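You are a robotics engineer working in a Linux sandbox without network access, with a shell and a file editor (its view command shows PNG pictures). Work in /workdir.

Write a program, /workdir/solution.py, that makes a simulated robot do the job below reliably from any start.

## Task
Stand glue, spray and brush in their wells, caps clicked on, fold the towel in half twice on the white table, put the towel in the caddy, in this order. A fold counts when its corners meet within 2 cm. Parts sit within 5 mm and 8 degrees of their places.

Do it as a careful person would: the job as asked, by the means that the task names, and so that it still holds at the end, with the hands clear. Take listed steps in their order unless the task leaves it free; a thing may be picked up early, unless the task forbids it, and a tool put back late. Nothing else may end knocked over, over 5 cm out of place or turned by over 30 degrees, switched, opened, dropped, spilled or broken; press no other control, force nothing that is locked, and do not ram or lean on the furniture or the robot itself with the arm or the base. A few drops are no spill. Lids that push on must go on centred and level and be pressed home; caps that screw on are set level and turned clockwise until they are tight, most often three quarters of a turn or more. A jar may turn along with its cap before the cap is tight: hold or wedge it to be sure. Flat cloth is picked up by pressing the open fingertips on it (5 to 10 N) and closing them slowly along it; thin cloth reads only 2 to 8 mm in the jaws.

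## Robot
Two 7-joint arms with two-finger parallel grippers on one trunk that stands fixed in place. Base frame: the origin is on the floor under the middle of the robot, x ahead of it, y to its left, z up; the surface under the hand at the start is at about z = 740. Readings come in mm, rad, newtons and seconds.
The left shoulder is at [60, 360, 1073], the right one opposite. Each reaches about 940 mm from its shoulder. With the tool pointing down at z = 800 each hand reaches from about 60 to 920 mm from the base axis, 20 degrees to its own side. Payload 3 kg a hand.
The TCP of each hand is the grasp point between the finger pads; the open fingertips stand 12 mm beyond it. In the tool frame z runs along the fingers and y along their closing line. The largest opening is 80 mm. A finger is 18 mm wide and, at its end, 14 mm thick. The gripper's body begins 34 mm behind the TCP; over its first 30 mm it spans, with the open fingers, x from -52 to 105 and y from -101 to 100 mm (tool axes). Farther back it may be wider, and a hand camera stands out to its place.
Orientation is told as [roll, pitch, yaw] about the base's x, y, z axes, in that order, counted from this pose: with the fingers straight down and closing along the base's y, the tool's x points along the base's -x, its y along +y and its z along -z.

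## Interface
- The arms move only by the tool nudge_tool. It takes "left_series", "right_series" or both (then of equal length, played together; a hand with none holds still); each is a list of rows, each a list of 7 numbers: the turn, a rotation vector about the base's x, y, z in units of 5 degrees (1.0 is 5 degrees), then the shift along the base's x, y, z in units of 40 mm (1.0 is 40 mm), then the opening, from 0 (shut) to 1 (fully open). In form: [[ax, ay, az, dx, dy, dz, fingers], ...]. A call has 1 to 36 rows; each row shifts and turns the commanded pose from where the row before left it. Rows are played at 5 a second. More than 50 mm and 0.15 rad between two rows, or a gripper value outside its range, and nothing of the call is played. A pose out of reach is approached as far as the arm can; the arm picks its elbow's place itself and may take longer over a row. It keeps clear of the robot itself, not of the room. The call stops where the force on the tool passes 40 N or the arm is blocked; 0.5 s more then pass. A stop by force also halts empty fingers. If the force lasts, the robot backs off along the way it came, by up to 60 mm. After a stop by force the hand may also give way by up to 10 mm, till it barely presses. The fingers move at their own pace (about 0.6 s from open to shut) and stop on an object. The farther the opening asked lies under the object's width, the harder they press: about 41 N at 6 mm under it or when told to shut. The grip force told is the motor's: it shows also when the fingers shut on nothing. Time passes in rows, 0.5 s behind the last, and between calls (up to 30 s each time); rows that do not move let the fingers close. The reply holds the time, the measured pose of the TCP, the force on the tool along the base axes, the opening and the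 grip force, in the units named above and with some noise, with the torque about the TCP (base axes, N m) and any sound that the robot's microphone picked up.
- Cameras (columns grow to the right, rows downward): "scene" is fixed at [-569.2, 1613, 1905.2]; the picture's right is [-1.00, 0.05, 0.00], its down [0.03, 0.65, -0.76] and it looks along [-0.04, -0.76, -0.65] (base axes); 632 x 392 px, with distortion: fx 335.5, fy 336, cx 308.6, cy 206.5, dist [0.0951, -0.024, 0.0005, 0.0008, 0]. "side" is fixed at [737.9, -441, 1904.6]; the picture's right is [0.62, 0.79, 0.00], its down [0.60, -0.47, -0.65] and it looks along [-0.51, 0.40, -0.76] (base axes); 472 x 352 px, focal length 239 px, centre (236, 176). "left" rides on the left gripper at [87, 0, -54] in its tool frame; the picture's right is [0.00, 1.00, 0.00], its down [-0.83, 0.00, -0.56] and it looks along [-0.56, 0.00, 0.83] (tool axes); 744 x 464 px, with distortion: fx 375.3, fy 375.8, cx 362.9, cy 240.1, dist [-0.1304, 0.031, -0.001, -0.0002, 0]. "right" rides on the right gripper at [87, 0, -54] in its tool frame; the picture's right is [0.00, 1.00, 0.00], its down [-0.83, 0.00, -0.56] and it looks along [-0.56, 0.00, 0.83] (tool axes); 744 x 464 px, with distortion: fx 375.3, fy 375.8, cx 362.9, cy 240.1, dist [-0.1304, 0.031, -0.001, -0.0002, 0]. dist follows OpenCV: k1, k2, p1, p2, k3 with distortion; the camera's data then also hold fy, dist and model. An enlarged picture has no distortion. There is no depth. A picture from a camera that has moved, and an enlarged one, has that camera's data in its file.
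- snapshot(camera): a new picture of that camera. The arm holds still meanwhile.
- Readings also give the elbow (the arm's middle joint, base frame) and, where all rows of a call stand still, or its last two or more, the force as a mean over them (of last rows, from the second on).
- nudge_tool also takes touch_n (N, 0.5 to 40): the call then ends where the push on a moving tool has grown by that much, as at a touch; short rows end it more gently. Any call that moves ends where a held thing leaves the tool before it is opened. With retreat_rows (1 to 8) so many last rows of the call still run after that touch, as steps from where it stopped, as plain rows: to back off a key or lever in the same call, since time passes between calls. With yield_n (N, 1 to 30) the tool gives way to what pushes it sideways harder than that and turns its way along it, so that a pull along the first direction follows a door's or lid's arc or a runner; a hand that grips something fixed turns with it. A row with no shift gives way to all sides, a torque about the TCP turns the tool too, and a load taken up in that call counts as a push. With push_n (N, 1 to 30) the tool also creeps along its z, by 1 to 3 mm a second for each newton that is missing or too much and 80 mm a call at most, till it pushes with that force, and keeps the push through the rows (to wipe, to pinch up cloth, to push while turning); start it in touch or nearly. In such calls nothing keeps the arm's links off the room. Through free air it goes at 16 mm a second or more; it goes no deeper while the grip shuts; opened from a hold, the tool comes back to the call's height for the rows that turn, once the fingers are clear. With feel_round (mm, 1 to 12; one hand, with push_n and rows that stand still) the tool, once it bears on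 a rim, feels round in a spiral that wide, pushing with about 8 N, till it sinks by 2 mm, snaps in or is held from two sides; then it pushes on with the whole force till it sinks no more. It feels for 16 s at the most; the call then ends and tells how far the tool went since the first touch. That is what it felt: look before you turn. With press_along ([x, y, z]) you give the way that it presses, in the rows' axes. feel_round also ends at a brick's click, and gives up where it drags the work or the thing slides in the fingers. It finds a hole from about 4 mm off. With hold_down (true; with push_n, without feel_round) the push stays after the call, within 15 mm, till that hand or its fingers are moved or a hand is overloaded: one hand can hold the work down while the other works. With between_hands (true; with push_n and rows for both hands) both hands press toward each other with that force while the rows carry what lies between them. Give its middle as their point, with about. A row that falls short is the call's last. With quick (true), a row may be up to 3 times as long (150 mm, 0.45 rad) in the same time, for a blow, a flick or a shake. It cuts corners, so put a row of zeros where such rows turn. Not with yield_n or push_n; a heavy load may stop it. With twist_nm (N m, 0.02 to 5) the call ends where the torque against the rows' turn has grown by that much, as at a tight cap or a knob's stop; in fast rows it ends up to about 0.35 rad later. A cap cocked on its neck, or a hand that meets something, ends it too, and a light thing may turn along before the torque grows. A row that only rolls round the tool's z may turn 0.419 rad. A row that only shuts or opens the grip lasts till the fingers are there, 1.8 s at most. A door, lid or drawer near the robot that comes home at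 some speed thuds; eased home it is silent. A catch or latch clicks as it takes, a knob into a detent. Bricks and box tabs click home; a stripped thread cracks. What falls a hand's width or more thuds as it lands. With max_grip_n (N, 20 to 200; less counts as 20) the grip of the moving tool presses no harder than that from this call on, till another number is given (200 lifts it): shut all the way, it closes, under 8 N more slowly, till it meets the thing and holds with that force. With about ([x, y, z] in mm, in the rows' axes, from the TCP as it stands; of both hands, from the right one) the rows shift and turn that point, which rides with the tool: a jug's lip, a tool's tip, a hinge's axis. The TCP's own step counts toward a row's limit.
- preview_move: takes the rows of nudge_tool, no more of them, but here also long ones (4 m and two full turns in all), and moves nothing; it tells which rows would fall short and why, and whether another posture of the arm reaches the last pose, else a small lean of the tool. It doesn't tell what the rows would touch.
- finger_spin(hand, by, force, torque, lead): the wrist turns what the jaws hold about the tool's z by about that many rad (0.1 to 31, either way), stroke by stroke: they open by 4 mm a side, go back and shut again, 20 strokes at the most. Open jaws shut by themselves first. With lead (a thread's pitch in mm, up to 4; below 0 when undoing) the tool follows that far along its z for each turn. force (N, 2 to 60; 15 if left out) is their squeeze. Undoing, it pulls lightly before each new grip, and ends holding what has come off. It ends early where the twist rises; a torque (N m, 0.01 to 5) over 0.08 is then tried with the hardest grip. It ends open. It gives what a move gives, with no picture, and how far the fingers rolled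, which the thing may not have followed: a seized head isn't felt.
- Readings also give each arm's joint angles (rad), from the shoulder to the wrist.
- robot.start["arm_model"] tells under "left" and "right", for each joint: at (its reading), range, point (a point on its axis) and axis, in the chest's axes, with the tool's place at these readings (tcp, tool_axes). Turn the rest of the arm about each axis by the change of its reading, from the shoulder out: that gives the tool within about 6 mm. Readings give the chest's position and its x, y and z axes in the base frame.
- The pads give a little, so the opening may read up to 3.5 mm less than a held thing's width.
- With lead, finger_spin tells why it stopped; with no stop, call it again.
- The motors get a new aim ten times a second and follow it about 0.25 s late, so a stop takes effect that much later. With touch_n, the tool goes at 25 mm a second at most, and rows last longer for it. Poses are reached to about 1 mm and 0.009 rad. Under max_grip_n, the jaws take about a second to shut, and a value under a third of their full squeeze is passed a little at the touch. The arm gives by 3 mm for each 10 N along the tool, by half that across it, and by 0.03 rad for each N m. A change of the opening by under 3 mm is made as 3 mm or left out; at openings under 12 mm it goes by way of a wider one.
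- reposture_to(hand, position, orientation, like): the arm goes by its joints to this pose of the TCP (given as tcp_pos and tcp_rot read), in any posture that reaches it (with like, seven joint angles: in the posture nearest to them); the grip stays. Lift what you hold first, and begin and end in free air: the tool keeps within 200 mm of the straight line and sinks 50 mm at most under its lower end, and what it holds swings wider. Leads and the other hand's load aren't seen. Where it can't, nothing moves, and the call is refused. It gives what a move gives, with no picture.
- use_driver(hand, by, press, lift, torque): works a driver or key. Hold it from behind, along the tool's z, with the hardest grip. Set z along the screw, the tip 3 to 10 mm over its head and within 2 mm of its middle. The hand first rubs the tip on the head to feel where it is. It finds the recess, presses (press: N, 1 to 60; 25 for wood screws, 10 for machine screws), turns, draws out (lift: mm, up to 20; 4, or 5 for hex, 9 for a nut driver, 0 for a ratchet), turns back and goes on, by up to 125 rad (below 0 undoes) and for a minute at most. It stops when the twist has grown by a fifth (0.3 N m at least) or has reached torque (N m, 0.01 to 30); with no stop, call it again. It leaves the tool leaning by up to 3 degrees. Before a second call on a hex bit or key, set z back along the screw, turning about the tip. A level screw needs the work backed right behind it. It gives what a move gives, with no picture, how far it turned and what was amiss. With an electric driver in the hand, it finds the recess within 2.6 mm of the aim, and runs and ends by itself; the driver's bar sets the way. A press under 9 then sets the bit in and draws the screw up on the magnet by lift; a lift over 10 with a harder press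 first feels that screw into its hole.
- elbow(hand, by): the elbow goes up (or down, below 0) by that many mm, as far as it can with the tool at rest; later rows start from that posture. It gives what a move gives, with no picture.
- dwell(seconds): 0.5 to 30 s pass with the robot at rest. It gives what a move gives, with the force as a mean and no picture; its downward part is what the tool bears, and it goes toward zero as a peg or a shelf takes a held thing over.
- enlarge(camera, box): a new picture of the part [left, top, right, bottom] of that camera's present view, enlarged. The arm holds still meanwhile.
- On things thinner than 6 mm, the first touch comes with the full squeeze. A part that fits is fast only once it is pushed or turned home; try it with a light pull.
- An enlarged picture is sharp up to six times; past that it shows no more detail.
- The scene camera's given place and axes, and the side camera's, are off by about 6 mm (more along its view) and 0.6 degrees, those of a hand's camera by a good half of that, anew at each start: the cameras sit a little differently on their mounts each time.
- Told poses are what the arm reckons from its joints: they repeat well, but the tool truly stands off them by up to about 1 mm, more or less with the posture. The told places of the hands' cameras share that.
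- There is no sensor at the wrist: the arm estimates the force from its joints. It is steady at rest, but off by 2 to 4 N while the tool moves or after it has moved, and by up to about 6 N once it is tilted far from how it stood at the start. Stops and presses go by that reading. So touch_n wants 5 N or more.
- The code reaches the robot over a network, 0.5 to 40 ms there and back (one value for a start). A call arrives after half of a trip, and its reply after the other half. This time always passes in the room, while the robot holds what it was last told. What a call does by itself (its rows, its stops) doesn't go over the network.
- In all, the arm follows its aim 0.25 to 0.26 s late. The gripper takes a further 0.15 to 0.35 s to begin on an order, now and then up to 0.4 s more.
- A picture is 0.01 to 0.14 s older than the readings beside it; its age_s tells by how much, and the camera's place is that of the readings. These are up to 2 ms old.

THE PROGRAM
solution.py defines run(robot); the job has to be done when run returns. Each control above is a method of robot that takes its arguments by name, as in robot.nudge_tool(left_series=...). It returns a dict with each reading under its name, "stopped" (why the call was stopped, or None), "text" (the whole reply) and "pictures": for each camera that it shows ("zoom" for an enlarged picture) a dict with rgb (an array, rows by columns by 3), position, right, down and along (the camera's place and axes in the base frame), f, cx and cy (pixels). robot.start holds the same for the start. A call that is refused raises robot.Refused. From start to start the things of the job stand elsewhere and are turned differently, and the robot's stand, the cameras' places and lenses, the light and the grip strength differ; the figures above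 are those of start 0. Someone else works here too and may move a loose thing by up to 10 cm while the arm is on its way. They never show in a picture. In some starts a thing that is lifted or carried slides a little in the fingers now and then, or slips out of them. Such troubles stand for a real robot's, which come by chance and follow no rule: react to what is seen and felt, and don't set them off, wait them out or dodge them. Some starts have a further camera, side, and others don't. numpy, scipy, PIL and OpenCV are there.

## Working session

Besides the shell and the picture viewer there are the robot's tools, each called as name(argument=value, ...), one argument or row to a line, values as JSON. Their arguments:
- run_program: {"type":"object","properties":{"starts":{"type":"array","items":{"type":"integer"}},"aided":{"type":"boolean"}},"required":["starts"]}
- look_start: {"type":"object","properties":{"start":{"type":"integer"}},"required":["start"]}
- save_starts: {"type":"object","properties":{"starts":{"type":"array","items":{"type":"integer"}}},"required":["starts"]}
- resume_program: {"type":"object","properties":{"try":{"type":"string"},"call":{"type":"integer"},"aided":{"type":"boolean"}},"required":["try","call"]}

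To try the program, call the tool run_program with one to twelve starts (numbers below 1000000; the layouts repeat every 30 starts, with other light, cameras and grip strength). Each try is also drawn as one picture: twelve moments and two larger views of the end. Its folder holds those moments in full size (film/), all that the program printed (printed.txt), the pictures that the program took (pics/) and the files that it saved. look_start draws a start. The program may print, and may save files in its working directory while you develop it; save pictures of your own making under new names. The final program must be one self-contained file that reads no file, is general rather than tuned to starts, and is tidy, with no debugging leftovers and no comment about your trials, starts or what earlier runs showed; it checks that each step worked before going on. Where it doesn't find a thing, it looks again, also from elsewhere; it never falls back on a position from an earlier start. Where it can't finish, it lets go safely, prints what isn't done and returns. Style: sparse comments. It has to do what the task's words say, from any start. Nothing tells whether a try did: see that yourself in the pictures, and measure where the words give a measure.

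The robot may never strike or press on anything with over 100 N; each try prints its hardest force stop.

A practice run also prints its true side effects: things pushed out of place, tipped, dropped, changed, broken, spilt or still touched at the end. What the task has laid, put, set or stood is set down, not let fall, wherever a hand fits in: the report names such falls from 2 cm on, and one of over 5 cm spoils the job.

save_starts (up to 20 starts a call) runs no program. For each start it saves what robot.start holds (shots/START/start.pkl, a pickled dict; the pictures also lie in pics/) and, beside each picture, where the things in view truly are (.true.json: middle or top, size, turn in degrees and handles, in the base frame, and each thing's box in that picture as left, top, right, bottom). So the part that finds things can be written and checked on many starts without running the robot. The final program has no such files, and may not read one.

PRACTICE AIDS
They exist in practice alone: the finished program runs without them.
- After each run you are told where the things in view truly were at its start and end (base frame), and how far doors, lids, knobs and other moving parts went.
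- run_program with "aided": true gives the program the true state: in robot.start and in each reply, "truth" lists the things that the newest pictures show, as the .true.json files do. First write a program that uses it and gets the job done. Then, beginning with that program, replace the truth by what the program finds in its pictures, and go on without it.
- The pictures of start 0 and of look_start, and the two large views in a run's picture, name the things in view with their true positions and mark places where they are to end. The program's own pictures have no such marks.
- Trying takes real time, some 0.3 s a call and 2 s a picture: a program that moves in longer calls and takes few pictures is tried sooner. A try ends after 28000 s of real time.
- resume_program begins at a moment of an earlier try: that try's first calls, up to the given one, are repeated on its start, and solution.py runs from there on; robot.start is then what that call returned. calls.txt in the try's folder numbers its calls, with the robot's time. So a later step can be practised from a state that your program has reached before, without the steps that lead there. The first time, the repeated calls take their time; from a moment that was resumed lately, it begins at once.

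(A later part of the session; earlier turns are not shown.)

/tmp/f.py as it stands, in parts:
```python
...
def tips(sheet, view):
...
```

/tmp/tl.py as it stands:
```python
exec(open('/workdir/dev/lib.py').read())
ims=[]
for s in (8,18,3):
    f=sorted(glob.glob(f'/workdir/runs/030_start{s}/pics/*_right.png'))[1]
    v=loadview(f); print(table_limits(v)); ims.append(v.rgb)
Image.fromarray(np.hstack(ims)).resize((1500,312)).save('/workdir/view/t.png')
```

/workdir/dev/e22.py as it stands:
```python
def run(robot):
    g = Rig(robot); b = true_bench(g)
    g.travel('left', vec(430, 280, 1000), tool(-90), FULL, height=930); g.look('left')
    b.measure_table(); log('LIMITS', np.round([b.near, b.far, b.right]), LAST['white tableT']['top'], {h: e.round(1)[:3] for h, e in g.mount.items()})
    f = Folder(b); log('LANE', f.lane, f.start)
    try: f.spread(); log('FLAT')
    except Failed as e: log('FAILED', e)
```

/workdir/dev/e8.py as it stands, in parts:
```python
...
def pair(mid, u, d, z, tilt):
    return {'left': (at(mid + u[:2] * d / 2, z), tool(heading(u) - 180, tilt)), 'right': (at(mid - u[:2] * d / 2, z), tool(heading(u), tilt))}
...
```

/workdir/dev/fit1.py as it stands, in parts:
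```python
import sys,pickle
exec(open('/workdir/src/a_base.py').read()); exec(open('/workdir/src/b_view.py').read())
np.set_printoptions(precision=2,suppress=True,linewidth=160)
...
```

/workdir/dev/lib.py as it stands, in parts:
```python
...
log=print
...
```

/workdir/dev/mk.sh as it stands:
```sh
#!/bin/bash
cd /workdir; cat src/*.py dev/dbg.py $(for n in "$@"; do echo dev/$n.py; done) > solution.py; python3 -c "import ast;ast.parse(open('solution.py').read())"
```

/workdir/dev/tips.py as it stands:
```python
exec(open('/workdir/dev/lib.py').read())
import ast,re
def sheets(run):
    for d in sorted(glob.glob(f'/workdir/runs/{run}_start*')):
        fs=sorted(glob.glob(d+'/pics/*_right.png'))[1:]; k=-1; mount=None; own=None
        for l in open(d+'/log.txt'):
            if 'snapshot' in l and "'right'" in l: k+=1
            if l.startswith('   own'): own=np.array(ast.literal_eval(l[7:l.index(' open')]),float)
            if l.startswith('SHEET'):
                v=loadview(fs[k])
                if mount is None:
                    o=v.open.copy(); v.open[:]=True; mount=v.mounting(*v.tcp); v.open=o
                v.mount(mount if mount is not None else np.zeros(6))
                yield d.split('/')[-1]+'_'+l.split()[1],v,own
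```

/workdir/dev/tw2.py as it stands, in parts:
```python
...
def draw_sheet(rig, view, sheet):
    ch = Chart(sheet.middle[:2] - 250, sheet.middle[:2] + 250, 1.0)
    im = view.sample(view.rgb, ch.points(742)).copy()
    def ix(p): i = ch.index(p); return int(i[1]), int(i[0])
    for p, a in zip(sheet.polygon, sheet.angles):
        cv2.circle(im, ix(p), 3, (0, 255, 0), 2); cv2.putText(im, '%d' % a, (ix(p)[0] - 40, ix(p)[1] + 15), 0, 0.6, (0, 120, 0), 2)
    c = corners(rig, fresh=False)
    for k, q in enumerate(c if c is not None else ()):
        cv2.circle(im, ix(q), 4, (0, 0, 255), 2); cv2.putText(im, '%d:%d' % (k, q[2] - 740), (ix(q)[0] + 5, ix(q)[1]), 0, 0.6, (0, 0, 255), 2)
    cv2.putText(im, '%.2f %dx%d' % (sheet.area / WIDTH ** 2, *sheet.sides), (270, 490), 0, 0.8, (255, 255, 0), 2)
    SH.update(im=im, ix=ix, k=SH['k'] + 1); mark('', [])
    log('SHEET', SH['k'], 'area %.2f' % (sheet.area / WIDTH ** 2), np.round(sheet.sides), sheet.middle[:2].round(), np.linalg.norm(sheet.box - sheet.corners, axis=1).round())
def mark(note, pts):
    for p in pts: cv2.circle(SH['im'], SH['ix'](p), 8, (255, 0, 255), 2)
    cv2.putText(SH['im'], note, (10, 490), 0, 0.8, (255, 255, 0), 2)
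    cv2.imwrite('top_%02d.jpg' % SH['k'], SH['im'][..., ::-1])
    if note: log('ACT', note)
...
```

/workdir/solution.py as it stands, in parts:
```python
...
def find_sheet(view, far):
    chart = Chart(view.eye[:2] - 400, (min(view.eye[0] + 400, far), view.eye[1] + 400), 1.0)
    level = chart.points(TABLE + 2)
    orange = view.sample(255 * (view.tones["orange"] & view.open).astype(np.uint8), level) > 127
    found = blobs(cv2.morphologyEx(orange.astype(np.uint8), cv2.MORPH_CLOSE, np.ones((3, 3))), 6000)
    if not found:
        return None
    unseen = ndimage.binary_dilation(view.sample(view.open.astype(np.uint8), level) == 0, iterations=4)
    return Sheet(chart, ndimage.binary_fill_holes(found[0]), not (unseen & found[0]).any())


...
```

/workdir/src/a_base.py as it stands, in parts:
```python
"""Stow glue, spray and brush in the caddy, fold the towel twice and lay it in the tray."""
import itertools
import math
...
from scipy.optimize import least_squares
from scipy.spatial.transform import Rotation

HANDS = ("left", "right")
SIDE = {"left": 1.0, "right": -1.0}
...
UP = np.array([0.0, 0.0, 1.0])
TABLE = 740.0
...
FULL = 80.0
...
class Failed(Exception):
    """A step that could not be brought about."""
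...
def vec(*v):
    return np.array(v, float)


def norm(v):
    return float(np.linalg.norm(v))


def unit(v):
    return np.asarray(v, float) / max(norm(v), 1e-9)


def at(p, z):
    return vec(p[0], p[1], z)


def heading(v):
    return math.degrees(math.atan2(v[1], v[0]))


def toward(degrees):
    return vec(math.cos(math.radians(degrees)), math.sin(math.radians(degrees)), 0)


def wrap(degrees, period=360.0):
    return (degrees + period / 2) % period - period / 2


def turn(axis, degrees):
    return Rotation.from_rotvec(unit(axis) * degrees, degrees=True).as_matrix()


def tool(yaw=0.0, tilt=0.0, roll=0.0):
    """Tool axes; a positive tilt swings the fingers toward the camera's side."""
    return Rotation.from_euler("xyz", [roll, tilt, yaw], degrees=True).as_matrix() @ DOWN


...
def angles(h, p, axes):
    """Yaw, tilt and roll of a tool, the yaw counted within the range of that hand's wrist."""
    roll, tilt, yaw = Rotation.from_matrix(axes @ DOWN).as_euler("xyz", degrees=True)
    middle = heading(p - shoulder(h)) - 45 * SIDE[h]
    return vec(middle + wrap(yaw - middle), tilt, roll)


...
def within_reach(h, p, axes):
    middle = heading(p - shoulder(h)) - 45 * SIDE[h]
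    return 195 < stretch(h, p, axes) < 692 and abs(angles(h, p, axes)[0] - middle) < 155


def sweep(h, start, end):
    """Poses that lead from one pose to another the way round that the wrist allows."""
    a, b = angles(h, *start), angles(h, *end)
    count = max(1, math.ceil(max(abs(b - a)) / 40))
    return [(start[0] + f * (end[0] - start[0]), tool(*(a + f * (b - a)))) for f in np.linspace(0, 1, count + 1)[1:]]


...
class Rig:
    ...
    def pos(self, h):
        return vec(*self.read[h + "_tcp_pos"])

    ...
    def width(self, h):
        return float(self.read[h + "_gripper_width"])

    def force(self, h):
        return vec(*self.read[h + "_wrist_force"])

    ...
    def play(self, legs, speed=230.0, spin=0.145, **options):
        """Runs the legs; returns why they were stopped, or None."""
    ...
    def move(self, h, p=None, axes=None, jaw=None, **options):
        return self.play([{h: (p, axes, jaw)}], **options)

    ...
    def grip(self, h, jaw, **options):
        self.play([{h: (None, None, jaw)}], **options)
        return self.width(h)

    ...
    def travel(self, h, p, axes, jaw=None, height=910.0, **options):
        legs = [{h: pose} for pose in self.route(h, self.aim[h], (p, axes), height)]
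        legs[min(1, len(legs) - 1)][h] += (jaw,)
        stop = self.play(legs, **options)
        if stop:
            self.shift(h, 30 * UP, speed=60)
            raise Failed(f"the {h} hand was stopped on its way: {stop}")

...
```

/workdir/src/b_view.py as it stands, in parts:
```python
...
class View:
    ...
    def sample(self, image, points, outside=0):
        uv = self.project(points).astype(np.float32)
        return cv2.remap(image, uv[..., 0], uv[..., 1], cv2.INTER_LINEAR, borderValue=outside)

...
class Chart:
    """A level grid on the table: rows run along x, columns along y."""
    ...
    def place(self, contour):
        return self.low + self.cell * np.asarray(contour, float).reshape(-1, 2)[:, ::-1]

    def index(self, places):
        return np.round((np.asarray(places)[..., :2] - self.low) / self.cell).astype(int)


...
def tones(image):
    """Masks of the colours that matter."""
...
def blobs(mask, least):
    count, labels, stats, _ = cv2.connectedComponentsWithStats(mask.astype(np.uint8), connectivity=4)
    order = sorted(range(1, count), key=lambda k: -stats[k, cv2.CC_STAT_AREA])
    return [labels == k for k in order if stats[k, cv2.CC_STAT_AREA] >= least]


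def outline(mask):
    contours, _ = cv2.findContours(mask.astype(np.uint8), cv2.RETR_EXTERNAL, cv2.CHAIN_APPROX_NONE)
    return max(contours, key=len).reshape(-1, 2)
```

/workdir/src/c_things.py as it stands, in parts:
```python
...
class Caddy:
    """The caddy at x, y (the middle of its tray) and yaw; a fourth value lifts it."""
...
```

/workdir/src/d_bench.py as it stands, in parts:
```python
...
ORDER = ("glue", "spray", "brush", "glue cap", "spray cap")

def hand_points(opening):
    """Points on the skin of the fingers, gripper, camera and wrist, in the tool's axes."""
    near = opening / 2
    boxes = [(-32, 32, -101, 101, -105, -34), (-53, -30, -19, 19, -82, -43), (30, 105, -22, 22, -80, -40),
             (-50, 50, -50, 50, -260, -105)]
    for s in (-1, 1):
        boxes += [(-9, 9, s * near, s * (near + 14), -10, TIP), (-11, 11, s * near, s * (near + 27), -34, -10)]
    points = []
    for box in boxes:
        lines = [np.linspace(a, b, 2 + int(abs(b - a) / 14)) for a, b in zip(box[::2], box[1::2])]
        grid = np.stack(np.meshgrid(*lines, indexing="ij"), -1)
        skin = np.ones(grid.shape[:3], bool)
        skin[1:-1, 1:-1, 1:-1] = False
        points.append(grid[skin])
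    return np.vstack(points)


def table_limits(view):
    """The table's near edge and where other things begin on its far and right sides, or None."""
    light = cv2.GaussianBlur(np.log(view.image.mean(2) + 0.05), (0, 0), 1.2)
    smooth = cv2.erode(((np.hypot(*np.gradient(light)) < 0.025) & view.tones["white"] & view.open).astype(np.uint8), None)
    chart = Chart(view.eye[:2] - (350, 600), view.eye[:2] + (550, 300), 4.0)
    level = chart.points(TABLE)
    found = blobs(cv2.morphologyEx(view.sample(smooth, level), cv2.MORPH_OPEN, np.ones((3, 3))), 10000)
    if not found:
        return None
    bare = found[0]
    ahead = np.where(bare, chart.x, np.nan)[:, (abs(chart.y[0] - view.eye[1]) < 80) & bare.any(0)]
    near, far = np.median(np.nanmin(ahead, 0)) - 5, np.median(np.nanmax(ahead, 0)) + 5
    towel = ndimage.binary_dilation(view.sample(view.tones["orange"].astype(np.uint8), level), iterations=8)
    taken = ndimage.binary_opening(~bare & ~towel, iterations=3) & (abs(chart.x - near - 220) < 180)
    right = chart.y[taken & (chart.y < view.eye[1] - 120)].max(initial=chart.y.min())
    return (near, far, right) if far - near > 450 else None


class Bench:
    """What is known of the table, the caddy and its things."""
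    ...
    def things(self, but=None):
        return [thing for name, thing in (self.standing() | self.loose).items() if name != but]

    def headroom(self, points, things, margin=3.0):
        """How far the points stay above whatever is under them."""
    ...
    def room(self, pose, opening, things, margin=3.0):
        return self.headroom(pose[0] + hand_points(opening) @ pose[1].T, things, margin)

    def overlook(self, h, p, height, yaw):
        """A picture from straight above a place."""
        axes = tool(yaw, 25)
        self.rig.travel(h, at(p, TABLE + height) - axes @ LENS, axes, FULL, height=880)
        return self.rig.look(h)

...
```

View /workdir/view/t.png

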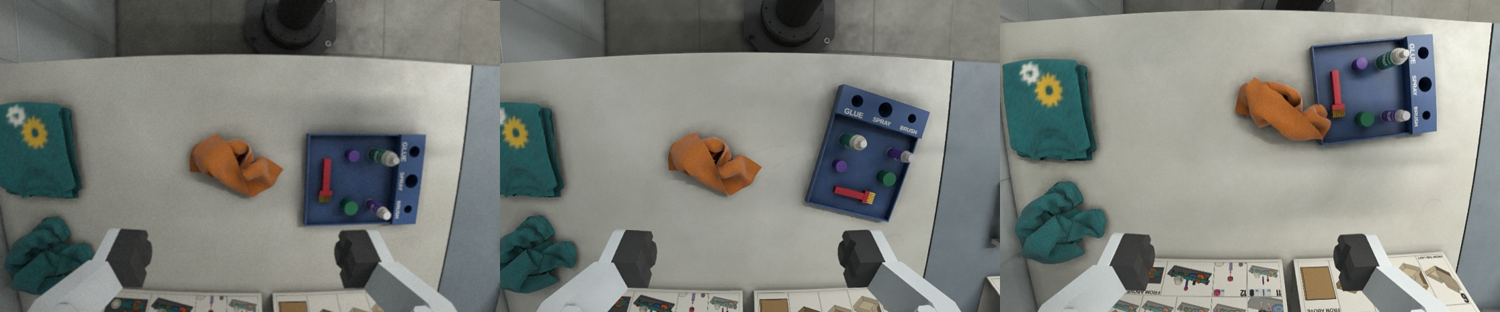

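```bash
cd /workdir && cp src/f_towel.py dev/old/f_towel_v1.py && python3 - <<'E'
import re
p='src/d_bench.py'; s=open(p).read()
s=s.replace("""    taken = ndimage.binary_opening(~bare & ~towel, iterations=3) & (abs(chart.x - near - 220) < 180)
""","""    unseen = ndimage.binary_dilation(view.sample(view.open.astype(np.uint8), level) == 0, iterations=4)
    taken = ndimage.binary_opening(~bare & ~towel & ~unseen, iterations=3) & (abs(chart.x - near - 220) < 180)
""")
open(p,'w').write(s)
p='src/a_base.py'; s=open(p).read()
s=s.replace("from scipy.spatial.transform import Rotation","from scipy.spatial import cKDTree\nfrom scipy.spatial.transform import Rotation")
open(p,'w').write(s)
E
python3 /tmp/tl.py
cat > src/f_towel.py <<'E'


# ---------------------------------------------------------------- the towel's outline

WIDTH = 315.0
PRESS = 751.0


class Tip:
    """A point of the outline that juts out, with the two straight stretches that leave it."""

    def __init__(self, border, k):
        self.p, self.arms, self.runs, middles, wobble = border[k], [], [], [], []
        for way in (1, -1):
            side = border[(k + way * np.arange(6, 345)) % len(border)]
            middle = side[:30].mean(0)
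            arm = np.linalg.svd(side[:30] - middle)[2][0]
            arm *= np.sign(arm @ (middle - self.p))
            wobble.append(np.std((side[:30] - middle) @ np.cross(arm, UP)))
            bends = [abs((side[:n] - side[0]) @ np.cross(unit(side[n] - side[0]), UP)).max() > 2.5 + n / 60
                     for n in range(20, len(side), 4)]
            self.runs.append(side[16 + 4 * (bends + [True]).index(True)] - self.p)
            self.arms.append(arm)
            middles.append(middle)
        self.angle = (heading(self.arms[1]) - heading(self.arms[0])) % 360
        along = np.linalg.lstsq(np.c_[self.arms[0], -self.arms[1]], middles[1] - middles[0], rcond=None)[0]
        self.blunt = np.linalg.norm(border - middles[0] - along[0] * self.arms[0], axis=1).min()
        self.wobble = max(wobble)
        self.chance = (0.1 + 0.85 * math.exp(-((self.angle - 90) / 15) ** 2) * math.exp(-(self.wobble / 2.5) ** 2))

    def normal(self, k):
        return np.cross(self.arms[k], UP) * (1 - 2 * k)

    def holds(self):
        """Places to nip it, each with the way out over the edge and its worth."""
        out = -unit(self.arms[0] + self.arms[1])
        along = 14 / math.tan(math.radians(min(self.angle, 100) / 2))
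        beside = [(self.p + along * self.arms[k] - 7 * self.normal(k), self.normal(k), 1.0) for k in (0, 1)]
        return beside + [(self.p - 10 * out, out, 0.85)]


class Sheet:
    """The towel's outline on the table, counter-clockwise in steps of a millimetre."""

    def __init__(self, chart, blob, whole):
        self.whole, self.area = whole, blob.sum() * chart.cell ** 2 / WIDTH ** 2
        self.middle = at(chart.place(np.argwhere(blob).mean(0)[::-1])[0], 0)
        line = ndimage.gaussian_filter1d(np.pad(chart.place(outline(blob)), ((0, 0), (0, 1))), 1.5, axis=0, mode="wrap")
        way = np.r_[0, np.cumsum(np.linalg.norm(np.diff(line, axis=0), axis=1))]
        self.border = np.column_stack([np.interp(np.arange(way[-1]), way, column) for column in line.T])
        ahead, behind = (np.roll(self.border, k, 0) - self.border for k in (-22, 22))
        bend = np.degrees(np.arctan2(behind[:, 1], behind[:, 0]) - np.arctan2(ahead[:, 1], ahead[:, 0])) % 360
        sharpest = (bend == ndimage.minimum_filter1d(bend, 41, mode="wrap")) & (bend < 145)
        self.tips = [Tip(self.border, k) for k in np.flatnonzero(sharpest)]
        self.box = np.pad(cv2.boxPoints(cv2.minAreaRect(self.border[:, :2].astype(np.float32))), ((0, 0), (0, 1))).astype(float)
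        self.sides = sorted(norm(self.box[k] - self.box[1]) for k in (0, 2))
        self.corners = np.array([self.border[np.argmax(self.border @ (b - self.box.mean(0)))] for b in self.box])

    def open(self):
        return self.area > 0.92 and np.linalg.norm(self.box - self.corners, axis=1).max() < 22


def find_sheet(view, far):
    chart = Chart(view.eye[:2] - 400, (min(view.eye[0] + 400, far), view.eye[1] + 400), 1.0)
    level = chart.points(TABLE + 2)
    orange = view.sample(255 * (view.tones["orange"] & view.open).astype(np.uint8), level) > 127
    found = blobs(cv2.morphologyEx(orange.astype(np.uint8), cv2.MORPH_CLOSE, np.ones((3, 3))), 6000)
    if not found:
        return None
    unseen = ndimage.binary_dilation(view.sample(view.open.astype(np.uint8), level) == 0, iterations=4)
    return Sheet(chart, ndimage.binary_fill_holes(found[0]), not (unseen & found[0]).any())


# ---------------------------------------------------------------- handling the towel

def nip_axes(out, side, tilt=0.0, dip=3.0):
    """Fingers closing across an edge that faces `out`, the outer one lower, the camera to the left (1) or right (-1)."""
    return turn(np.cross(UP, out), dip) @ tool(heading(out) - 90 * side, tilt)


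def gap(poses, opening=44):
    """The least distance between the two hands."""
    left, right = (p + hand_points(opening) @ axes.T for p, axes in poses.values())
    return cKDTree(left).query(right, distance_upper_bound=60)[0].min()


def abreast(middle, across, span, tilts, turns=(0, 0)):
    """Both hands with their cameras outward; `across` is the heading from the right one to the left one."""
    return {h: (middle + SIDE[h] * toward(across) * span / 2, tool(across - 180 * (h == "left") + turns[k], tilts[k]))
            for k, h in enumerate(HANDS)}


class Folder:
    def __init__(self, bench):
        self.bench, self.rig = bench, bench.rig
        self.place, self.missed = vec(bench.near + 220, -230, 0), []
        self.start = max(bench.near + 15, 335)
        self.side = next((y for y in range(70, -150, -5) if self.side_fits(y)), -150)
        self.laid = False

    # ------------------------------------------------------------ room and reach

    def fits(self, h, p, axes, opening=44):
        if not within_reach(h, p, axes):
            return False
        skin = hand_points(opening)
        points = p + skin @ axes.T
        fingers = skin[:, 2] > -12
        return (self.bench.caddy.level(points[fingers], 8).max() == TABLE and points[fingers, 0].min() > self.bench.near + 2
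                and self.bench.headroom(points[~fingers], self.bench.things(), 10) > 5)

    def side_fits(self, y):
        """Whether the towel's left side, and the left hand on it, stay clear of the caddy."""
        side = np.linspace((self.start - 20, y, PRESS), (self.start + WIDTH + 40, y, PRESS), 14)
        return self.bench.caddy.level(side, 22).max() == TABLE and all(
            self.bench.room((p + (0, 10, 12), tool(-90)), 44, self.bench.things(), 15) > 5 for p in side)

    def leaning(self, middle, across, span):
        """The least outward lean that keeps the wrists apart and the hands within reach."""
        least = np.clip((250 - span) / 8, 0, 17)
        options = [(-min(least + extra, 20), -least) for extra in (0, 6, 12, 18)]
        return next((tilts for tilts in options if within_reach("left", *abreast(middle, across, span, tilts)["left"])), options[-1])

    def grips(self, h, holds, yaw, least):
        """Poses for nipping at one of the holds, each with its worth, the best first."""
        found = []
        for (p, out, worth), side in itertools.product(holds, (-1, 1)):
            change = abs(wrap(heading(out) - 90 * side - yaw))
            if change < 100 and not any(norm(p - q) < 9 for q in self.missed):
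                for tilt in (-least, -least - 9, -20):
                    pose = (at(p, PRESS - 0.1 * tilt), nip_axes(out, side, max(tilt, -20)))
                    if self.fits(h, *pose):
                        found.append((worth * (1 - (change / 200) ** 2), pose))
                        break
        return sorted(found, key=lambda grip: -grip[0])

    # ------------------------------------------------------------ looking and gripping

    def stand_by(self, h):
        p = vec(430, 280, 1000) if h == "left" else vec(450, -480, 980)
        if norm(self.rig.aim[h][0] - p) > 5:
            self.rig.travel(h, p, tool(-90 * SIDE[h]), FULL, height=930)

    def look(self, height=500):
        self.stand_by("left")
        around = itertools.cycle([(0, 0, 0), (0, -200, 0), (0, 200, 0)])
        for attempt in range(5):
            p = np.clip(self.place, (400, -450, 0), (620, 50, 0))
            view = self.bench.overlook("right", p, min(height + 60 * attempt, 600), 90 - 45 * (attempt % 3))
            sheet = find_sheet(view, self.bench.far)
            self.place = sheet.middle if sheet else vec(self.bench.near + 220, -230, 0) + next(around)
            if sheet and sheet.whole:
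                draw_sheet(self.rig, view, sheet)
                return sheet
        raise Failed("the towel was not found")

    def nip(self, poses, jaw=40):
        """Presses the open fingertips on the cloth and shuts them; returns the hands that hold it."""
        rig = self.rig
        for h in reversed(list(poses)):
            rig.travel(h, at(poses[h][0], 830), poses[h][1], jaw, height=900 if h == "left" else 850)
        rig.play([{h: (p + 14 * UP,) for h, (p, _) in poses.items()}], speed=150)
        lag = {h: np.clip(rig.aim[h][0] - rig.pos(h), -2, 2) for h in poses}
        free = {h: rig.force(h)[2] for h in poses}
        rig.play([{h: (p + lag[h] + 3.5 * UP,) for h, (p, _) in poses.items()}], speed=30)
        push = {h: rig.force(h)[2] - free[h] for h in poses}
        rig.play([{h: (rig.aim[h][0] + (0.3 * (push[h] - 7) if push[h] > 2.5 else -3.5) * UP,) for h in poses}], speed=25)
        rig.play([{h: (None, None, 0) for h in poses}], max_grip_n=40)
        rig.play([{h: (rig.aim[h][0] + 3 * UP, None, 0) for h in poses}, {**{h: () for h in poses}, "rows": 2}])
        held = [h for h in poses if rig.width(h) > 0.8]
        self.missed += [at(poses[h][0], 0) for h in poses if h not in held]
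        log('NIP', {h: (round(push[h], 1), rig.width(h)) for h in poses})
        return held

    def let_go(self, hands, jaw=30, away=(0, 0, 0)):
        rig = self.rig
        rig.play([{h: (None, None, jaw) for h in hands}])
        rig.play([{h: (at(rig.aim[h][0] + away, max(rig.aim[h][0][2], 810)),) for h in hands}], speed=120)

    # ------------------------------------------------------------ spreading

    def drape(self, poses, length, end):
        """Lowers the hanging cloth while drawing it away from the robot; poses(x, z) gives the hands."""
        top = TABLE + length + 30
        x = end - length - 70
        path = [(x, top), (x, top), (x + 40, top - 45), (x + 110, top - 90), (end - 55, 790), (end - 25, 770), (end, 762)]
        legs = [poses(*point) for point in path]
        legs[1]["rows"] = 3
        return self.rig.play(legs, speed=200)

    def by_tip(self, sheet):
        """Hangs the towel from one tip, which leaves a true corner trailing."""
        for tip in sorted(sheet.tips, key=lambda tip: -tip.chance - norm(tip.p - sheet.middle) / 200):
            for _, (p, axes) in self.grips("right", tip.holds(), 50, 0)[:1]:
                mark('one', [p])
                if self.nip({"right": (p, axes)}):
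                    end, y = min(self.start + 440, self.bench.far - 85), self.side - WIDTH / 2
                    self.rig.move("right", at(p, 900))
                    self.rig.play([{"right": pose} for pose in sweep("right", self.rig.aim["right"], (vec(420, y, 1080), tool(90)))])
                    self.drape(lambda x, z: {"right": (vec(x, y, z), tool(90))}, 380, end)
                    self.place, self.missed = vec(end - 210, y, 0), []
                return self.let_go(["right"])
        raise Failed("no part of the towel can be gripped")

    def pairs(self, sheet):
        """Pairs of holds with how much nearer to flat the towel is likely to get by them."""
        chance = {tip: tip.chance * (1 if not self.laid or tip.p[0] < sheet.middle[0] else 0.7) for tip in sheet.tips}
        for a, b in itertools.combinations(sheet.tips, 2):
            span = norm(a.p - b.p)
            joined = any(norm(one.p + run - other.p) < 25 for one, other in ((a, b), (b, a)) for run in one.runs)
            both = chance[a] * chance[b]
            worth = (0.25 * max(chance[a], chance[b]) + 0.05) * min(span / WIDTH, 1)
            worth += both * (0.15 if span > WIDTH + 15 else 1.0 if joined and span > WIDTH - 25 else 0.5)
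            yield worth, a.holds(), b.holds()
        for tip, k in itertools.product(sheet.tips, (0, 1)):
            length, along = norm(tip.runs[k]), unit(tip.runs[k])
            if 150 < length < WIDTH + 10:
                out = np.cross(along, UP) * (1 - 2 * k)
                yield 0.75 * chance[tip] * length / WIDTH, tip.holds(), [(tip.p + (length - 15) * along - 7 * out, out, 1.0)]

    def best_pair(self, sheet):
        best, top = None, 0.0
        for worth, *holds in sorted(self.pairs(sheet), key=lambda pair: -pair[0]):
            holds.sort(key=lambda options: options[0][0] @ vec(0.3, -1, 0))
            line = holds[0][0][0] - holds[1][0][0]
            if worth <= top or norm(line) < 125 or not 25 < heading(line) < 178:
                continue
            least = np.clip((250 - norm(line)) / 8, 0, 17)
            grips = [self.grips(h, options, heading(line) - 180 * (h == "left"), least) for h, options in zip(HANDS, holds)]
            for (a, left), (b, right) in itertools.product(*grips):
                poses = {"left": left, "right": right}
                if worth * a * b > top and gap(poses) > 18:
                    best, top = poses, worth * a * b
        log('  pair', round(top, 2))
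        return best

    def by_pair(self, poses):
        """Lifts the towel by two holds, draws it taut between them and lays it down again."""
        rig = self.rig
        mark('two', [p for p, _ in poses.values()])
        if len(self.nip(poses)) < 2:
            return self.let_go(HANDS)
        left, right = (p for p, _ in poses.values())
        across, span = heading(left - right), norm(left - right)
        own = [angles(h, *poses[h]) for h in HANDS]
        turns = [wrap(own[0][0] - across + 180), wrap(own[1][0] - across)]
        y = self.side - max(span, WIDTH) / 2
        first = np.r_[(left + right)[:2] / 2, 830, across, span, own[0][1], own[1][1], turns]
        last = np.r_[430, y, 1060, 90, span, self.leaning(vec(430, y, 1060), 90, span), 0, 0]
        rig.play([abreast(q[:3], q[3], q[4], q[5:7], q[7:]) for q in np.linspace(first, last, 4)], spin=0.12)
        stop = rig.play([abreast(last[:3], 90, 1.45 * WIDTH, last[5:7])], touch_n=7)
        if min(rig.width(h) for h in HANDS) < 0.8:
            log('NOTE lost')
        taut = norm(rig.pos("left") - rig.pos("right"))
        log('TAUT', round(span), round(taut), stop, rig.force('left'), rig.force('right'), rig.width('left'), rig.width('right'))
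        span = min(taut - 8, self.side - self.bench.right - 125)
        y = min(self.side - 15 - span / 2, max(self.side - WIDTH / 2 - 20, self.bench.right + 125 + span / 2))
        length = math.hypot(290, max(0, 290 - taut)) if taut < 340 else 260
        end = self.start + min(length, 330)
        tilts = self.leaning(vec(end, y, 762), 90, span)
        rig.play([abreast(last[:3], 90, span, last[5:7])], speed=60)
        self.drape(lambda x, z: abreast(vec(x, y, z), 90, span, tilts), length, end)
        self.place, self.missed, self.laid = vec(end - 135, y, 0), [], True
        self.let_go(HANDS)

    def spread(self):
        for _ in range(8):
            sheet = self.look()
            if sheet.open():
                return sheet
            poses = self.best_pair(sheet)
            self.by_pair(poses) if poses else self.by_tip(sheet)
        raise Failed("the towel could not be spread out")
E
python3 - <<'E'
p='/workdir/dev/tw2.py'; s=open(p).read()
s=s.replace("""    for p, a in zip(sheet.polygon, sheet.angles):
        cv2.circle(im, ix(p), 3, (0, 255, 0), 2); cv2.putText(im, '%d' % a, (ix(p)[0] - 40, ix(p)[1] + 15), 0, 0.6, (0, 120, 0), 2)
""","""    for t in sheet.tips:
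        p = t.p; cv2.circle(im, ix(p), 3, (0, 255, 0), 2); cv2.putText(im, '%d' % (100 * t.chance), (ix(p)[0] - 35, ix(p)[1] + 15), 0, 0.6, (0, 120, 0), 2)
        for r in t.runs:
            if norm(r) > 120: cv2.line(im, ix(p), ix(p + r), (0, 255, 255), 1)
""").replace("sheet.area / WIDTH ** 2","sheet.area")
open(p,'w').write(s)
p='/workdir/dev/e22.py'; s=open(p).read()
s=s.replace("f.lane","f.side").replace("g.look('left')\n","\n")
open(p,'w').write(s)
p='/workdir/src/d_bench.py'; s=open(p).read()
s=s.replace("def hand_points(opening):","@functools.cache\ndef hand_points(opening):")
open(p,'w').write(s)
p='/workdir/src/a_base.py'; s=open(p).read()
s=s.replace("import itertools","import functools\nimport itertools")
open(p,'w').write(s)
E
cat > /tmp/t.py <<'E'
exec(open('/workdir/dev/tips.py').read())
class R: pass
n=0;t0=time.time()
for name,v,own in sheets('030'):
    if not name.endswith(('_1','_2','_3')): continue
    st=int(name.split('_')[1][5:]); T={t['name']+('T' if 'top' in t else ''):t for t in json.load(open(glob.glob(f'/workdir/shots/{st}/pics/*scene.true.json')[0]))['things']}
    b=Bench(None); c=T['caddyT']; b.caddy=Caddy((*c['top'][:2],c['yaw'])); b.done=set(ORDER); tt=T['white tableT']['top']; b.near=tt[0]-395; b.far=b.near+580; b.right=tt[1]-335
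    f=Folder(b); sh=find_sheet(v,b.far); log=lambda *a:None
    t=time.time(); P=f.best_pair(sh)
    print(name,f.side,b.right,len(sh.tips),P and [(p.round()[:2].tolist(),angles(h,p,a).round().tolist(), int(np.linalg.norm(own[:,:2]-p[:2],axis=1).min())) for h,(p,a) in P.items()],round(time.time()-t,2))
E
python3 /tmp/t.py
```

```text
(np.float64(350.7), np.float64(924.7), np.float64(-614.6))
(np.float64(343.4), np.float64(917.4), np.float64(-669.4))
(np.float64(247.8), np.float64(825.8), np.float64(-566.0))
030_start0_1 -30 -518.0 8 [([505.0, -60.0], [-66.0, -8.0, -3.0], 7), ([494.0, -238.0], [82.0, -8.0, 3.0], 12)] 0.02
030_start0_2 -30 -518.0 5 [([515.0, -111.0], [-130.0, -14.0, 3.0], 43), ([481.0, -248.0], [34.0, -14.0, 3.0], 64)] 0.02
030_start0_3 -30 -518.0 6 [([517.0, -114.0], [27.0, -3.0, -3.0], 17), ([709.0, -208.0], [120.0, -3.0, -3.0], 49)] 0.05
030_start1_1 -75 -568.0 7 [([524.0, -172.0], [-107.0, -11.0, -3.0], 68), ([460.0, -313.0], [64.0, -11.0, 3.0], 16)] 0.03
030_start1_2 -75 -568.0 5 [([592.0, -108.0], [-136.0, -3.0, 3.0], 47), ([424.0, -247.0], [21.0, -3.0, -3.0], 15)] 0.02
030_start1_3 -75 -568.0 4 [([548.0, -146.0], [-161.0, -5.0, 3.0], 43), ([367.0, -251.0], [55.0, -5.0, -3.0], 17)] 0.03
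030_start13_1 40 -469.0 6 [([472.0, -56.0], [-95.0, -8.0, 3.0], 8), ([505.0, -236.0], [83.0, -8.0, 3.0], 20)] 0.02
030_start13_2 40 -469.0 6 [([558.0, 7.0], [-121.0, -4.0, 3.0], 80), ([496.0, -196.0], [100.0, -4.0, -3.0], 82)] 0.02
030_start13_3 40 -469.0 6 [([460.0, 16.0], [-137.0, -6.0, 3.0], 67), ([455.0, -179.0], [107.0, -6.0, -3.0], 13)] 0.02
030_start18_1 -130 -668.0 6 [([606.0, -208.0], [-125.0, -17.0, 3.0], 21), ([605.0, -397.0], [87.0, -8.0, 3.0], 14)] 0.02
030_start18_2 -130 -668.0 5 [([490.0, -310.0], [-60.0, -9.0, 3.0], 36), ([801.0, -327.0], [97.0, 0.0, 3.0], 32)] 0.01
030_start18_3 -130 -668.0 7 [([516.0, -200.0], [-16.0, 0.0, -3.0], 43), ([800.0, -286.0], [143.0, 0.0, 3.0], 37)] 0.02
030_start2_1 -140 -668.0 4 [([473.0, -160.0], [-112.0, -6.0, 3.0], 17), ([448.0, -357.0], [26.0, -6.0, 3.0], 15)] 0.02
030_start2_2 -140 -668.0 7 [([426.0, -304.0], [-38.0, -9.0, 3.0], 60), ([594.0, -342.0], [142.0, -9.0, -3.0], 15)] 0.02
030_start2_3 -140 -668.0 7 [([581.0, -179.0], [-128.0, -6.0, 3.0], 62), ([485.0, -354.0], [18.0, -6.0, 3.0], 37)] 0.03
030_start3_1 -120 -568.0 8 None 0.1
030_start3_2 -120 -568.0 8 None 0.11
030_start3_3 -120 -568.0 5 [([370.0, -232.0], [-55.0, 0.0, 3.0], 12), ([737.0, -267.0], [153.0, 0.0, 3.0], 16)] 0.02
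030_start8_1 -125 -618.0 6 [([605.0, -155.0], [-123.0, -8.0, 3.0], 18), ([605.0, -341.0], [86.0, -8.0, 3.0], 18)] 0.02
030_start8_2 -125 -618.0 7 [([604.0, -151.0], [-134.0, -7.0, 3.0], 18), ([604.0, -341.0], [87.0, -7.0, 3.0], 19)] 0.02
030_start8_3 -125 -618.0 6 [([579.0, -192.0], [23.0, -3.0, -3.0], 14), ([796.0, -244.0], [156.0, -3.0, 3.0], 103)] 0.02
030_start9_1 60 -518.0 7 [([463.0, -50.0], [-143.0, -5.0, 3.0], 21), ([428.0, -255.0], [62.0, -5.0, 3.0], 15)] 0.02
030_start9_2 60 -518.0 5 [([619.0, 28.0], [-46.0, -10.0, -3.0], 77), ([739.0, -86.0], [136.0, -10.0, 3.0], 14)] 0.01
030_start9_3 60 -518.0 4 [([414.0, -53.0], [-78.0, -6.0, 3.0], 38), ([547.0, -201.0], [161.0, -6.0, -3.0], 35)] 0.02
```

```bash
cd /workdir && dev/mk.sh tw2 e22
```

```text
(no output)
```

run_program(
  starts=[0,1,2,3,8,9,13,18],
  aided=true,
)

```text
start 0: the program ran to its end; ended at 216 s after 118 calls; force stops 2, the hardest at 40 N; side effects: none; picture: runs/032_start0/film.png
truly, at the start (base frame, mm): glue stick middle [535.0, 191.0, 786.0], turned 7.0 degrees; bed spray middle [413.0, 177.0, 792.0], turned 7.0 degrees; nozzle brush middle [487.0, 67.0, 752.0], turned 97.0 degrees; glue cap middle [421.0, 117.0, 757.0], turned 7.0 degrees; spray cap middle [542.0, 132.0, 760.0], turned 7.0 degrees; towel middle [480.0, -156.0, 765.0], its own corners [[434.0, -187.0, 760.0], [498.0, -250.0, 758.0], [407.0, -207.0, 741.0], [508.0, -67.0, 741.0]], 18% lying open; white table top [646.0, -183.0, 740.0], turned -90.0 degrees; caddy top [480.0, 129.0, 744.0], turned 7.0 degrees; caddy middle [476.0, 159.0, 756.0], turned 7.0 degrees; box leaflet middle [935.0, 157.0, 873.0], turned -90.0 degrees; fan carrier middle [636.0, 639.0, 764.0], turned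 0.0 degrees
truly, at the end (base frame, mm): glue stick middle [535.0, 191.0, 786.0], turned 7.0 degrees; bed spray middle [413.0, 177.0, 792.0], turned 7.0 degrees; nozzle brush middle [487.0, 67.0, 752.0], turned 97.0 degrees; glue cap middle [421.0, 117.0, 757.0], turned 7.0 degrees; spray cap middle [542.0, 132.0, 760.0], turned 7.0 degrees; towel middle [525.0, -202.0, 742.0], its own corners [[373.0, -358.0, 741.0], [624.0, -353.0, 751.0], [619.0, -48.0, 742.0], [376.0, -49.0, 741.0]], 88% lying open; white table top [646.0, -183.0, 740.0], turned -90.0 degrees; caddy top [480.0, 129.0, 744.0], turned 7.0 degrees; winder leaflet middle [935.0, -293.0, 873.0], turned -90.0 degrees; caddy middle [476.0, 159.0, 756.0], turned 7.0 degrees; teal t-shirt middle [750.0, -652.0, 775.0], its own corners (two of the hem, then the upper outer ends) [[774.0, -712.0, 741.0], [727.0, -662.0, 741.0], [760.0, -545.0, 741.0], [789.0, -628.0, 741.0]], the middle of its top edge [772.0, -636.0, 816.0], 17% lying open; folded teal t-shirt middle [469.0, -637.0, 750.0], turned -91.0 degrees; folded teal t-shirt middle [461.0, -641.0, 771.0], turned -89.0 degrees; box leaflet middle [935.0, 157.0, 873.0], turned -90.0 degrees

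start 1: the program ran to its end; ended at 212 s after 111 calls; force stops 1, the hardest at 40 N; side effects: none; picture: runs/032_start1/film.png
truly, at the start (base frame, mm): glue stick middle [380.0, 237.0, 786.0], turned 127.0 degrees; bed spray middle [453.0, 139.0, 792.0], turned 127.0 degrees; nozzle brush middle [512.0, 257.0, 752.0], turned -143.0 degrees; glue cap middle [501.0, 175.0, 757.0], turned 127.0 degrees; spray cap middle [428.0, 273.0, 760.0], turned 127.0 degrees; towel middle [453.0, -236.0, 766.0], its own corners [[401.0, -241.0, 749.0], [463.0, -329.0, 748.0], [393.0, -293.0, 767.0], [478.0, -121.0, 741.0]], 20% lying open; white table top [646.0, -233.0, 740.0], turned -90.0 degrees; caddy top [461.0, 220.0, 744.0], turned 127.0 degrees; fan carrier middle [636.0, 589.0, 764.0], turned 0.0 degrees; caddy middle [437.0, 202.0, 756.0], turned 127.0 degrees
truly, at the end (base frame, mm): glue stick middle [380.0, 237.0, 786.0], turned 127.0 degrees; bed spray middle [453.0, 139.0, 792.0], turned 127.0 degrees; nozzle brush middle [512.0, 257.0, 752.0], turned -143.0 degrees; glue cap middle [501.0, 175.0, 757.0], turned 127.0 degrees; spray cap middle [428.0, 273.0, 760.0], turned 127.0 degrees; towel middle [488.0, -231.0, 742.0], its own corners [[633.0, -394.0, 741.0], [370.0, -383.0, 741.0], [386.0, -69.0, 744.0], [629.0, -96.0, 756.0]], 88% lying open; white table top [646.0, -233.0, 740.0], turned -90.0 degrees; caddy top [461.0, 220.0, 744.0], turned 127.0 degrees; caddy middle [437.0, 202.0, 756.0], turned 127.0 degrees; folded teal t-shirt middle [470.0, -687.0, 750.0], turned -91.0 degrees; folded teal t-shirt middle [461.0, -691.0, 771.0], turned -89.0 degrees

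start 2: the program ran to its end; ended at 235 s after 122 calls; force stops 1, the hardest at 40 N; side effects: none; picture: runs/032_start2/film.png
truly, at the start (base frame, mm): glue stick middle [455.0, 82.0, 786.0], turned -133.0 degrees; bed spray middle [538.0, 171.0, 792.0], turned -133.0 degrees; nozzle brush middle [412.0, 208.0, 752.0], turned -43.0 degrees; glue cap middle [495.0, 212.0, 757.0], turned -133.0 degrees; spray cap middle [411.0, 123.0, 760.0], turned -133.0 degrees; towel middle [454.0, -276.0, 763.0], its own corners [[396.0, -277.0, 752.0], [459.0, -368.0, 749.0], [410.0, -301.0, 795.0], [470.0, -143.0, 741.0]], 25% lying open; white table top [646.0, -333.0, 740.0], turned -90.0 degrees; caddy top [457.0, 165.0, 744.0], turned -133.0 degrees; caddy middle [479.0, 144.0, 756.0], turned -133.0 degrees; fan carrier middle [636.0, 489.0, 764.0], turned 0.0 degrees; winder leaflet middle [935.0, -443.0, 873.0], turned -90.0 degrees; box leaflet middle [935.0, 7.0, 873.0], turned -90.0 degrees
truly, at the end (base frame, mm): glue stick middle [455.0, 82.0, 786.0], turned -133.0 degrees; bed spray middle [538.0, 171.0, 792.0], turned -133.0 degrees; nozzle brush middle [412.0, 208.0, 752.0], turned -43.0 degrees; glue cap middle [495.0, 212.0, 757.0], turned -133.0 degrees; spray cap middle [411.0, 123.0, 760.0], turned -133.0 degrees; towel middle [507.0, -306.0, 742.0], its own corners [[647.0, -476.0, 752.0], [607.0, -186.0, 743.0], [370.0, -137.0, 744.0], [344.0, -446.0, 741.0]], 94% lying open; white table top [646.0, -333.0, 740.0], turned -90.0 degrees; caddy top [457.0, 165.0, 744.0], turned -133.0 degrees; caddy middle [479.0, 144.0, 756.0], turned -133.0 degrees; folded teal t-shirt middle [470.0, -787.0, 750.0], turned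 -91.0 degrees; folded teal t-shirt middle [461.0, -791.0, 771.0], turned -89.0 degrees

start 3: the program ran to its end; ended at 53 s after 38 calls; force stops 0; side effects: none; picture: runs/032_start3/film.png
truly, at the start (base frame, mm): glue stick middle [478.0, 104.0, 786.0], turned 8.0 degrees; bed spray middle [357.0, 88.0, 792.0], turned 8.0 degrees; nozzle brush middle [432.0, -21.0, 752.0], turned 98.0 degrees; spray cap middle [486.0, 45.0, 760.0], turned 8.0 degrees; towel middle [467.0, -154.0, 767.0], its own corners [[417.0, -163.0, 741.0], [473.0, -250.0, 748.0], [400.0, -206.0, 777.0], [476.0, -37.0, 745.0]], 20% lying open; white table top [646.0, -233.0, 740.0], turned -90.0 degrees; caddy top [424.0, 41.0, 744.0], turned 8.0 degrees; caddy middle [420.0, 71.0, 756.0], turned 8.0 degrees; fan carrier middle [636.0, 589.0, 764.0], turned 0.0 degrees
truly, at the end (base frame, mm): glue stick middle [478.0, 104.0, 786.0], turned 8.0 degrees; bed spray middle [357.0, 88.0, 792.0], turned 8.0 degrees; nozzle brush middle [432.0, -21.0, 752.0], turned 98.0 degrees; glue cap middle [365.0, 29.0, 757.0], turned 8.0 degrees; spray cap middle [486.0, 45.0, 760.0], turned 8.0 degrees; towel middle [534.0, -249.0, 748.0], its own corners [[445.0, -366.0, 742.0], [744.0, -300.0, 747.0], [477.0, -291.0, 742.0], [371.0, -185.0, 746.0]], 50% lying open; white table top [646.0, -233.0, 740.0], turned -90.0 degrees; caddy top [424.0, 41.0, 744.0], turned 8.0 degrees; caddy middle [420.0, 71.0, 756.0], turned 8.0 degrees; folded teal t-shirt middle [461.0, -691.0, 771.0], turned -89.0 degrees; folded teal t-shirt middle [470.0, -687.0, 750.0], turned -91.0 degrees

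start 8: the program ran to its end; ended at 129 s after 65 calls; force stops 0; side effects: none; picture: runs/032_start8/film.png
truly, at the start (base frame, mm): glue stick middle [691.0, 80.0, 786.0], turned 1.0 degrees; bed spray middle [569.0, 79.0, 792.0], turned 1.0 degrees; nozzle brush middle [629.0, -39.0, 752.0], turned 91.0 degrees; glue cap middle [569.0, 19.0, 757.0], turned 1.0 degrees; spray cap middle [691.0, 20.0, 760.0], turned 1.0 degrees; towel middle [586.0, -267.0, 765.0], its own corners [[542.0, -280.0, 743.0], [613.0, -358.0, 742.0], [523.0, -287.0, 752.0], [606.0, -137.0, 741.0]], 20% lying open; white table top [746.0, -283.0, 740.0], turned -90.0 degrees; caddy top [629.0, 24.0, 744.0], turned 1.0 degrees; caddy middle [629.0, 54.0, 756.0], turned 1.0 degrees; fan carrier middle [736.0, 539.0, 764.0], turned 0.0 degrees
truly, at the end (base frame, mm): glue stick middle [691.0, 80.0, 786.0], turned 1.0 degrees; bed spray middle [569.0, 79.0, 792.0], turned 1.0 degrees; nozzle brush middle [629.0, -39.0, 752.0], turned 91.0 degrees; glue cap middle [569.0, 19.0, 757.0], turned 1.0 degrees; spray cap middle [691.0, 20.0, 760.0], turned 1.0 degrees; towel middle [532.0, -297.0, 742.0], its own corners [[684.0, -454.0, 749.0], [689.0, -159.0, 741.0], [382.0, -136.0, 741.0], [391.0, -436.0, 762.0]], 96% lying open; white table top [746.0, -283.0, 740.0], turned -90.0 degrees; caddy top [629.0, 24.0, 744.0], turned 1.0 degrees; caddy middle [629.0, 54.0, 756.0], turned 1.0 degrees

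start 9: the program ran to its end; ended at 135 s after 73 calls; force stops 0; side effects: none; picture: runs/032_start9/film.png
truly, at the start (base frame, mm): glue stick middle [428.0, 334.0, 786.0], turned 85.0 degrees; bed spray middle [416.0, 213.0, 792.0], turned 85.0 degrees; nozzle brush middle [539.0, 261.0, 752.0], turned 175.0 degrees; glue cap middle [476.0, 207.0, 757.0], turned 85.0 degrees; spray cap middle [488.0, 329.0, 760.0], turned 85.0 degrees; towel middle [431.0, -160.0, 764.0], its own corners [[383.0, -165.0, 742.0], [428.0, -270.0, 750.0], [426.0, -155.0, 794.0], [471.0, -30.0, 741.0]], 25% lying open; white table top [646.0, -183.0, 740.0], turned -90.0 degrees; caddy top [477.0, 267.0, 744.0], turned 85.0 degrees; caddy middle [447.0, 270.0, 756.0], turned 85.0 degrees; fan carrier middle [636.0, 639.0, 764.0], turned 0.0 degrees; winder leaflet middle [935.0, -293.0, 873.0], turned -90.0 degrees; box leaflet middle [935.0, 157.0, 873.0], turned -90.0 degrees
truly, at the end (base frame, mm): glue stick middle [428.0, 334.0, 786.0], turned 85.0 degrees; bed spray middle [416.0, 213.0, 792.0], turned 85.0 degrees; nozzle brush middle [539.0, 261.0, 752.0], turned 175.0 degrees; glue cap middle [476.0, 207.0, 757.0], turned 85.0 degrees; spray cap middle [488.0, 329.0, 760.0], turned 85.0 degrees; towel middle [482.0, -155.0, 742.0], its own corners [[628.0, 9.0, 741.0], [643.0, -276.0, 742.0], [335.0, -312.0, 743.0], [317.0, -21.0, 756.0]], 93% lying open; white table top [646.0, -183.0, 740.0], turned -90.0 degrees; caddy top [477.0, 267.0, 744.0], turned 85.0 degrees; caddy middle [447.0, 270.0, 756.0], turned 85.0 degrees

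start 13: the program ran to its end; ended at 70 s after 37 calls; force stops 0; side effects: none; picture: runs/032_start13/film.png
truly, at the start (base frame, mm): glue stick middle [467.0, 252.0, 786.0], turned -21.0 degrees; bed spray middle [353.0, 296.0, 792.0], turned -21.0 degrees; nozzle brush middle [366.0, 164.0, 752.0], turned 69.0 degrees; glue cap middle [331.0, 240.0, 757.0], turned -21.0 degrees; spray cap middle [445.0, 196.0, 760.0], turned -21.0 degrees; towel middle [480.0, -170.0, 768.0], its own corners [[430.0, -198.0, 741.0], [503.0, -256.0, 760.0], [416.0, -216.0, 782.0], [475.0, -48.0, 741.0]], 18% lying open; white table top [646.0, -134.0, 740.0], turned -90.0 degrees; caddy top [389.0, 223.0, 744.0], turned -21.0 degrees; caddy middle [400.0, 251.0, 756.0], turned -21.0 degrees
truly, at the end (base frame, mm): glue stick middle [467.0, 252.0, 786.0], turned -21.0 degrees; bed spray middle [353.0, 296.0, 792.0], turned -21.0 degrees; nozzle brush middle [366.0, 164.0, 752.0], turned 69.0 degrees; glue cap middle [331.0, 240.0, 757.0], turned -21.0 degrees; spray cap middle [445.0, 196.0, 760.0], turned -21.0 degrees; towel middle [500.0, -144.0, 742.0], its own corners [[652.0, 10.0, 747.0], [660.0, -285.0, 741.0], [350.0, -297.0, 746.0], [344.0, 9.0, 741.0]], 97% lying open; white table top [646.0, -134.0, 740.0], turned -90.0 degrees; caddy top [389.0, 223.0, 744.0], turned -21.0 degrees; caddy middle [400.0, 251.0, 756.0], turned -21.0 degrees

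start 18: the program ran to its end; ended at 85 s after 45 calls; force stops 0; side effects: none; picture: runs/032_start18/film.png
truly, at the start (base frame, mm): glue stick middle [571.0, 126.0, 786.0], turned 75.0 degrees; bed spray middle [541.0, 7.0, 792.0], turned 75.0 degrees; nozzle brush middle [670.0, 35.0, 752.0], turned 165.0 degrees; glue cap middle [599.0, -8.0, 757.0], turned 75.0 degrees; spray cap middle [629.0, 110.0, 760.0], turned 75.0 degrees; towel middle [586.0, -317.0, 765.0], its own corners [[543.0, -330.0, 743.0], [613.0, -408.0, 742.0], [523.0, -337.0, 752.0], [606.0, -187.0, 741.0]], 20% lying open; white table top [746.0, -333.0, 740.0], turned -90.0 degrees; caddy top [609.0, 52.0, 744.0], turned 75.0 degrees; caddy middle [580.0, 59.0, 756.0], turned 75.0 degrees; fan carrier middle [736.0, 489.0, 764.0], turned 0.0 degrees
truly, at the end (base frame, mm): glue stick middle [571.0, 126.0, 786.0], turned 75.0 degrees; bed spray middle [541.0, 7.0, 792.0], turned 75.0 degrees; nozzle brush middle [670.0, 35.0, 752.0], turned 165.0 degrees; glue cap middle [599.0, -8.0, 757.0], turned 75.0 degrees; spray cap middle [629.0, 110.0, 760.0], turned 75.0 degrees; towel middle [535.0, -334.0, 742.0], its own corners [[377.0, -188.0, 747.0], [390.0, -495.0, 747.0], [695.0, -481.0, 746.0], [680.0, -177.0, 741.0]], 96% lying open; white table top [746.0, -333.0, 740.0], turned -90.0 degrees; caddy top [609.0, 52.0, 744.0], turned 75.0 degrees; caddy middle [580.0, 59.0, 756.0], turned 75.0 degrees; fan carrier middle [736.0, 489.0, 764.0], turned 0.0 degrees
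```

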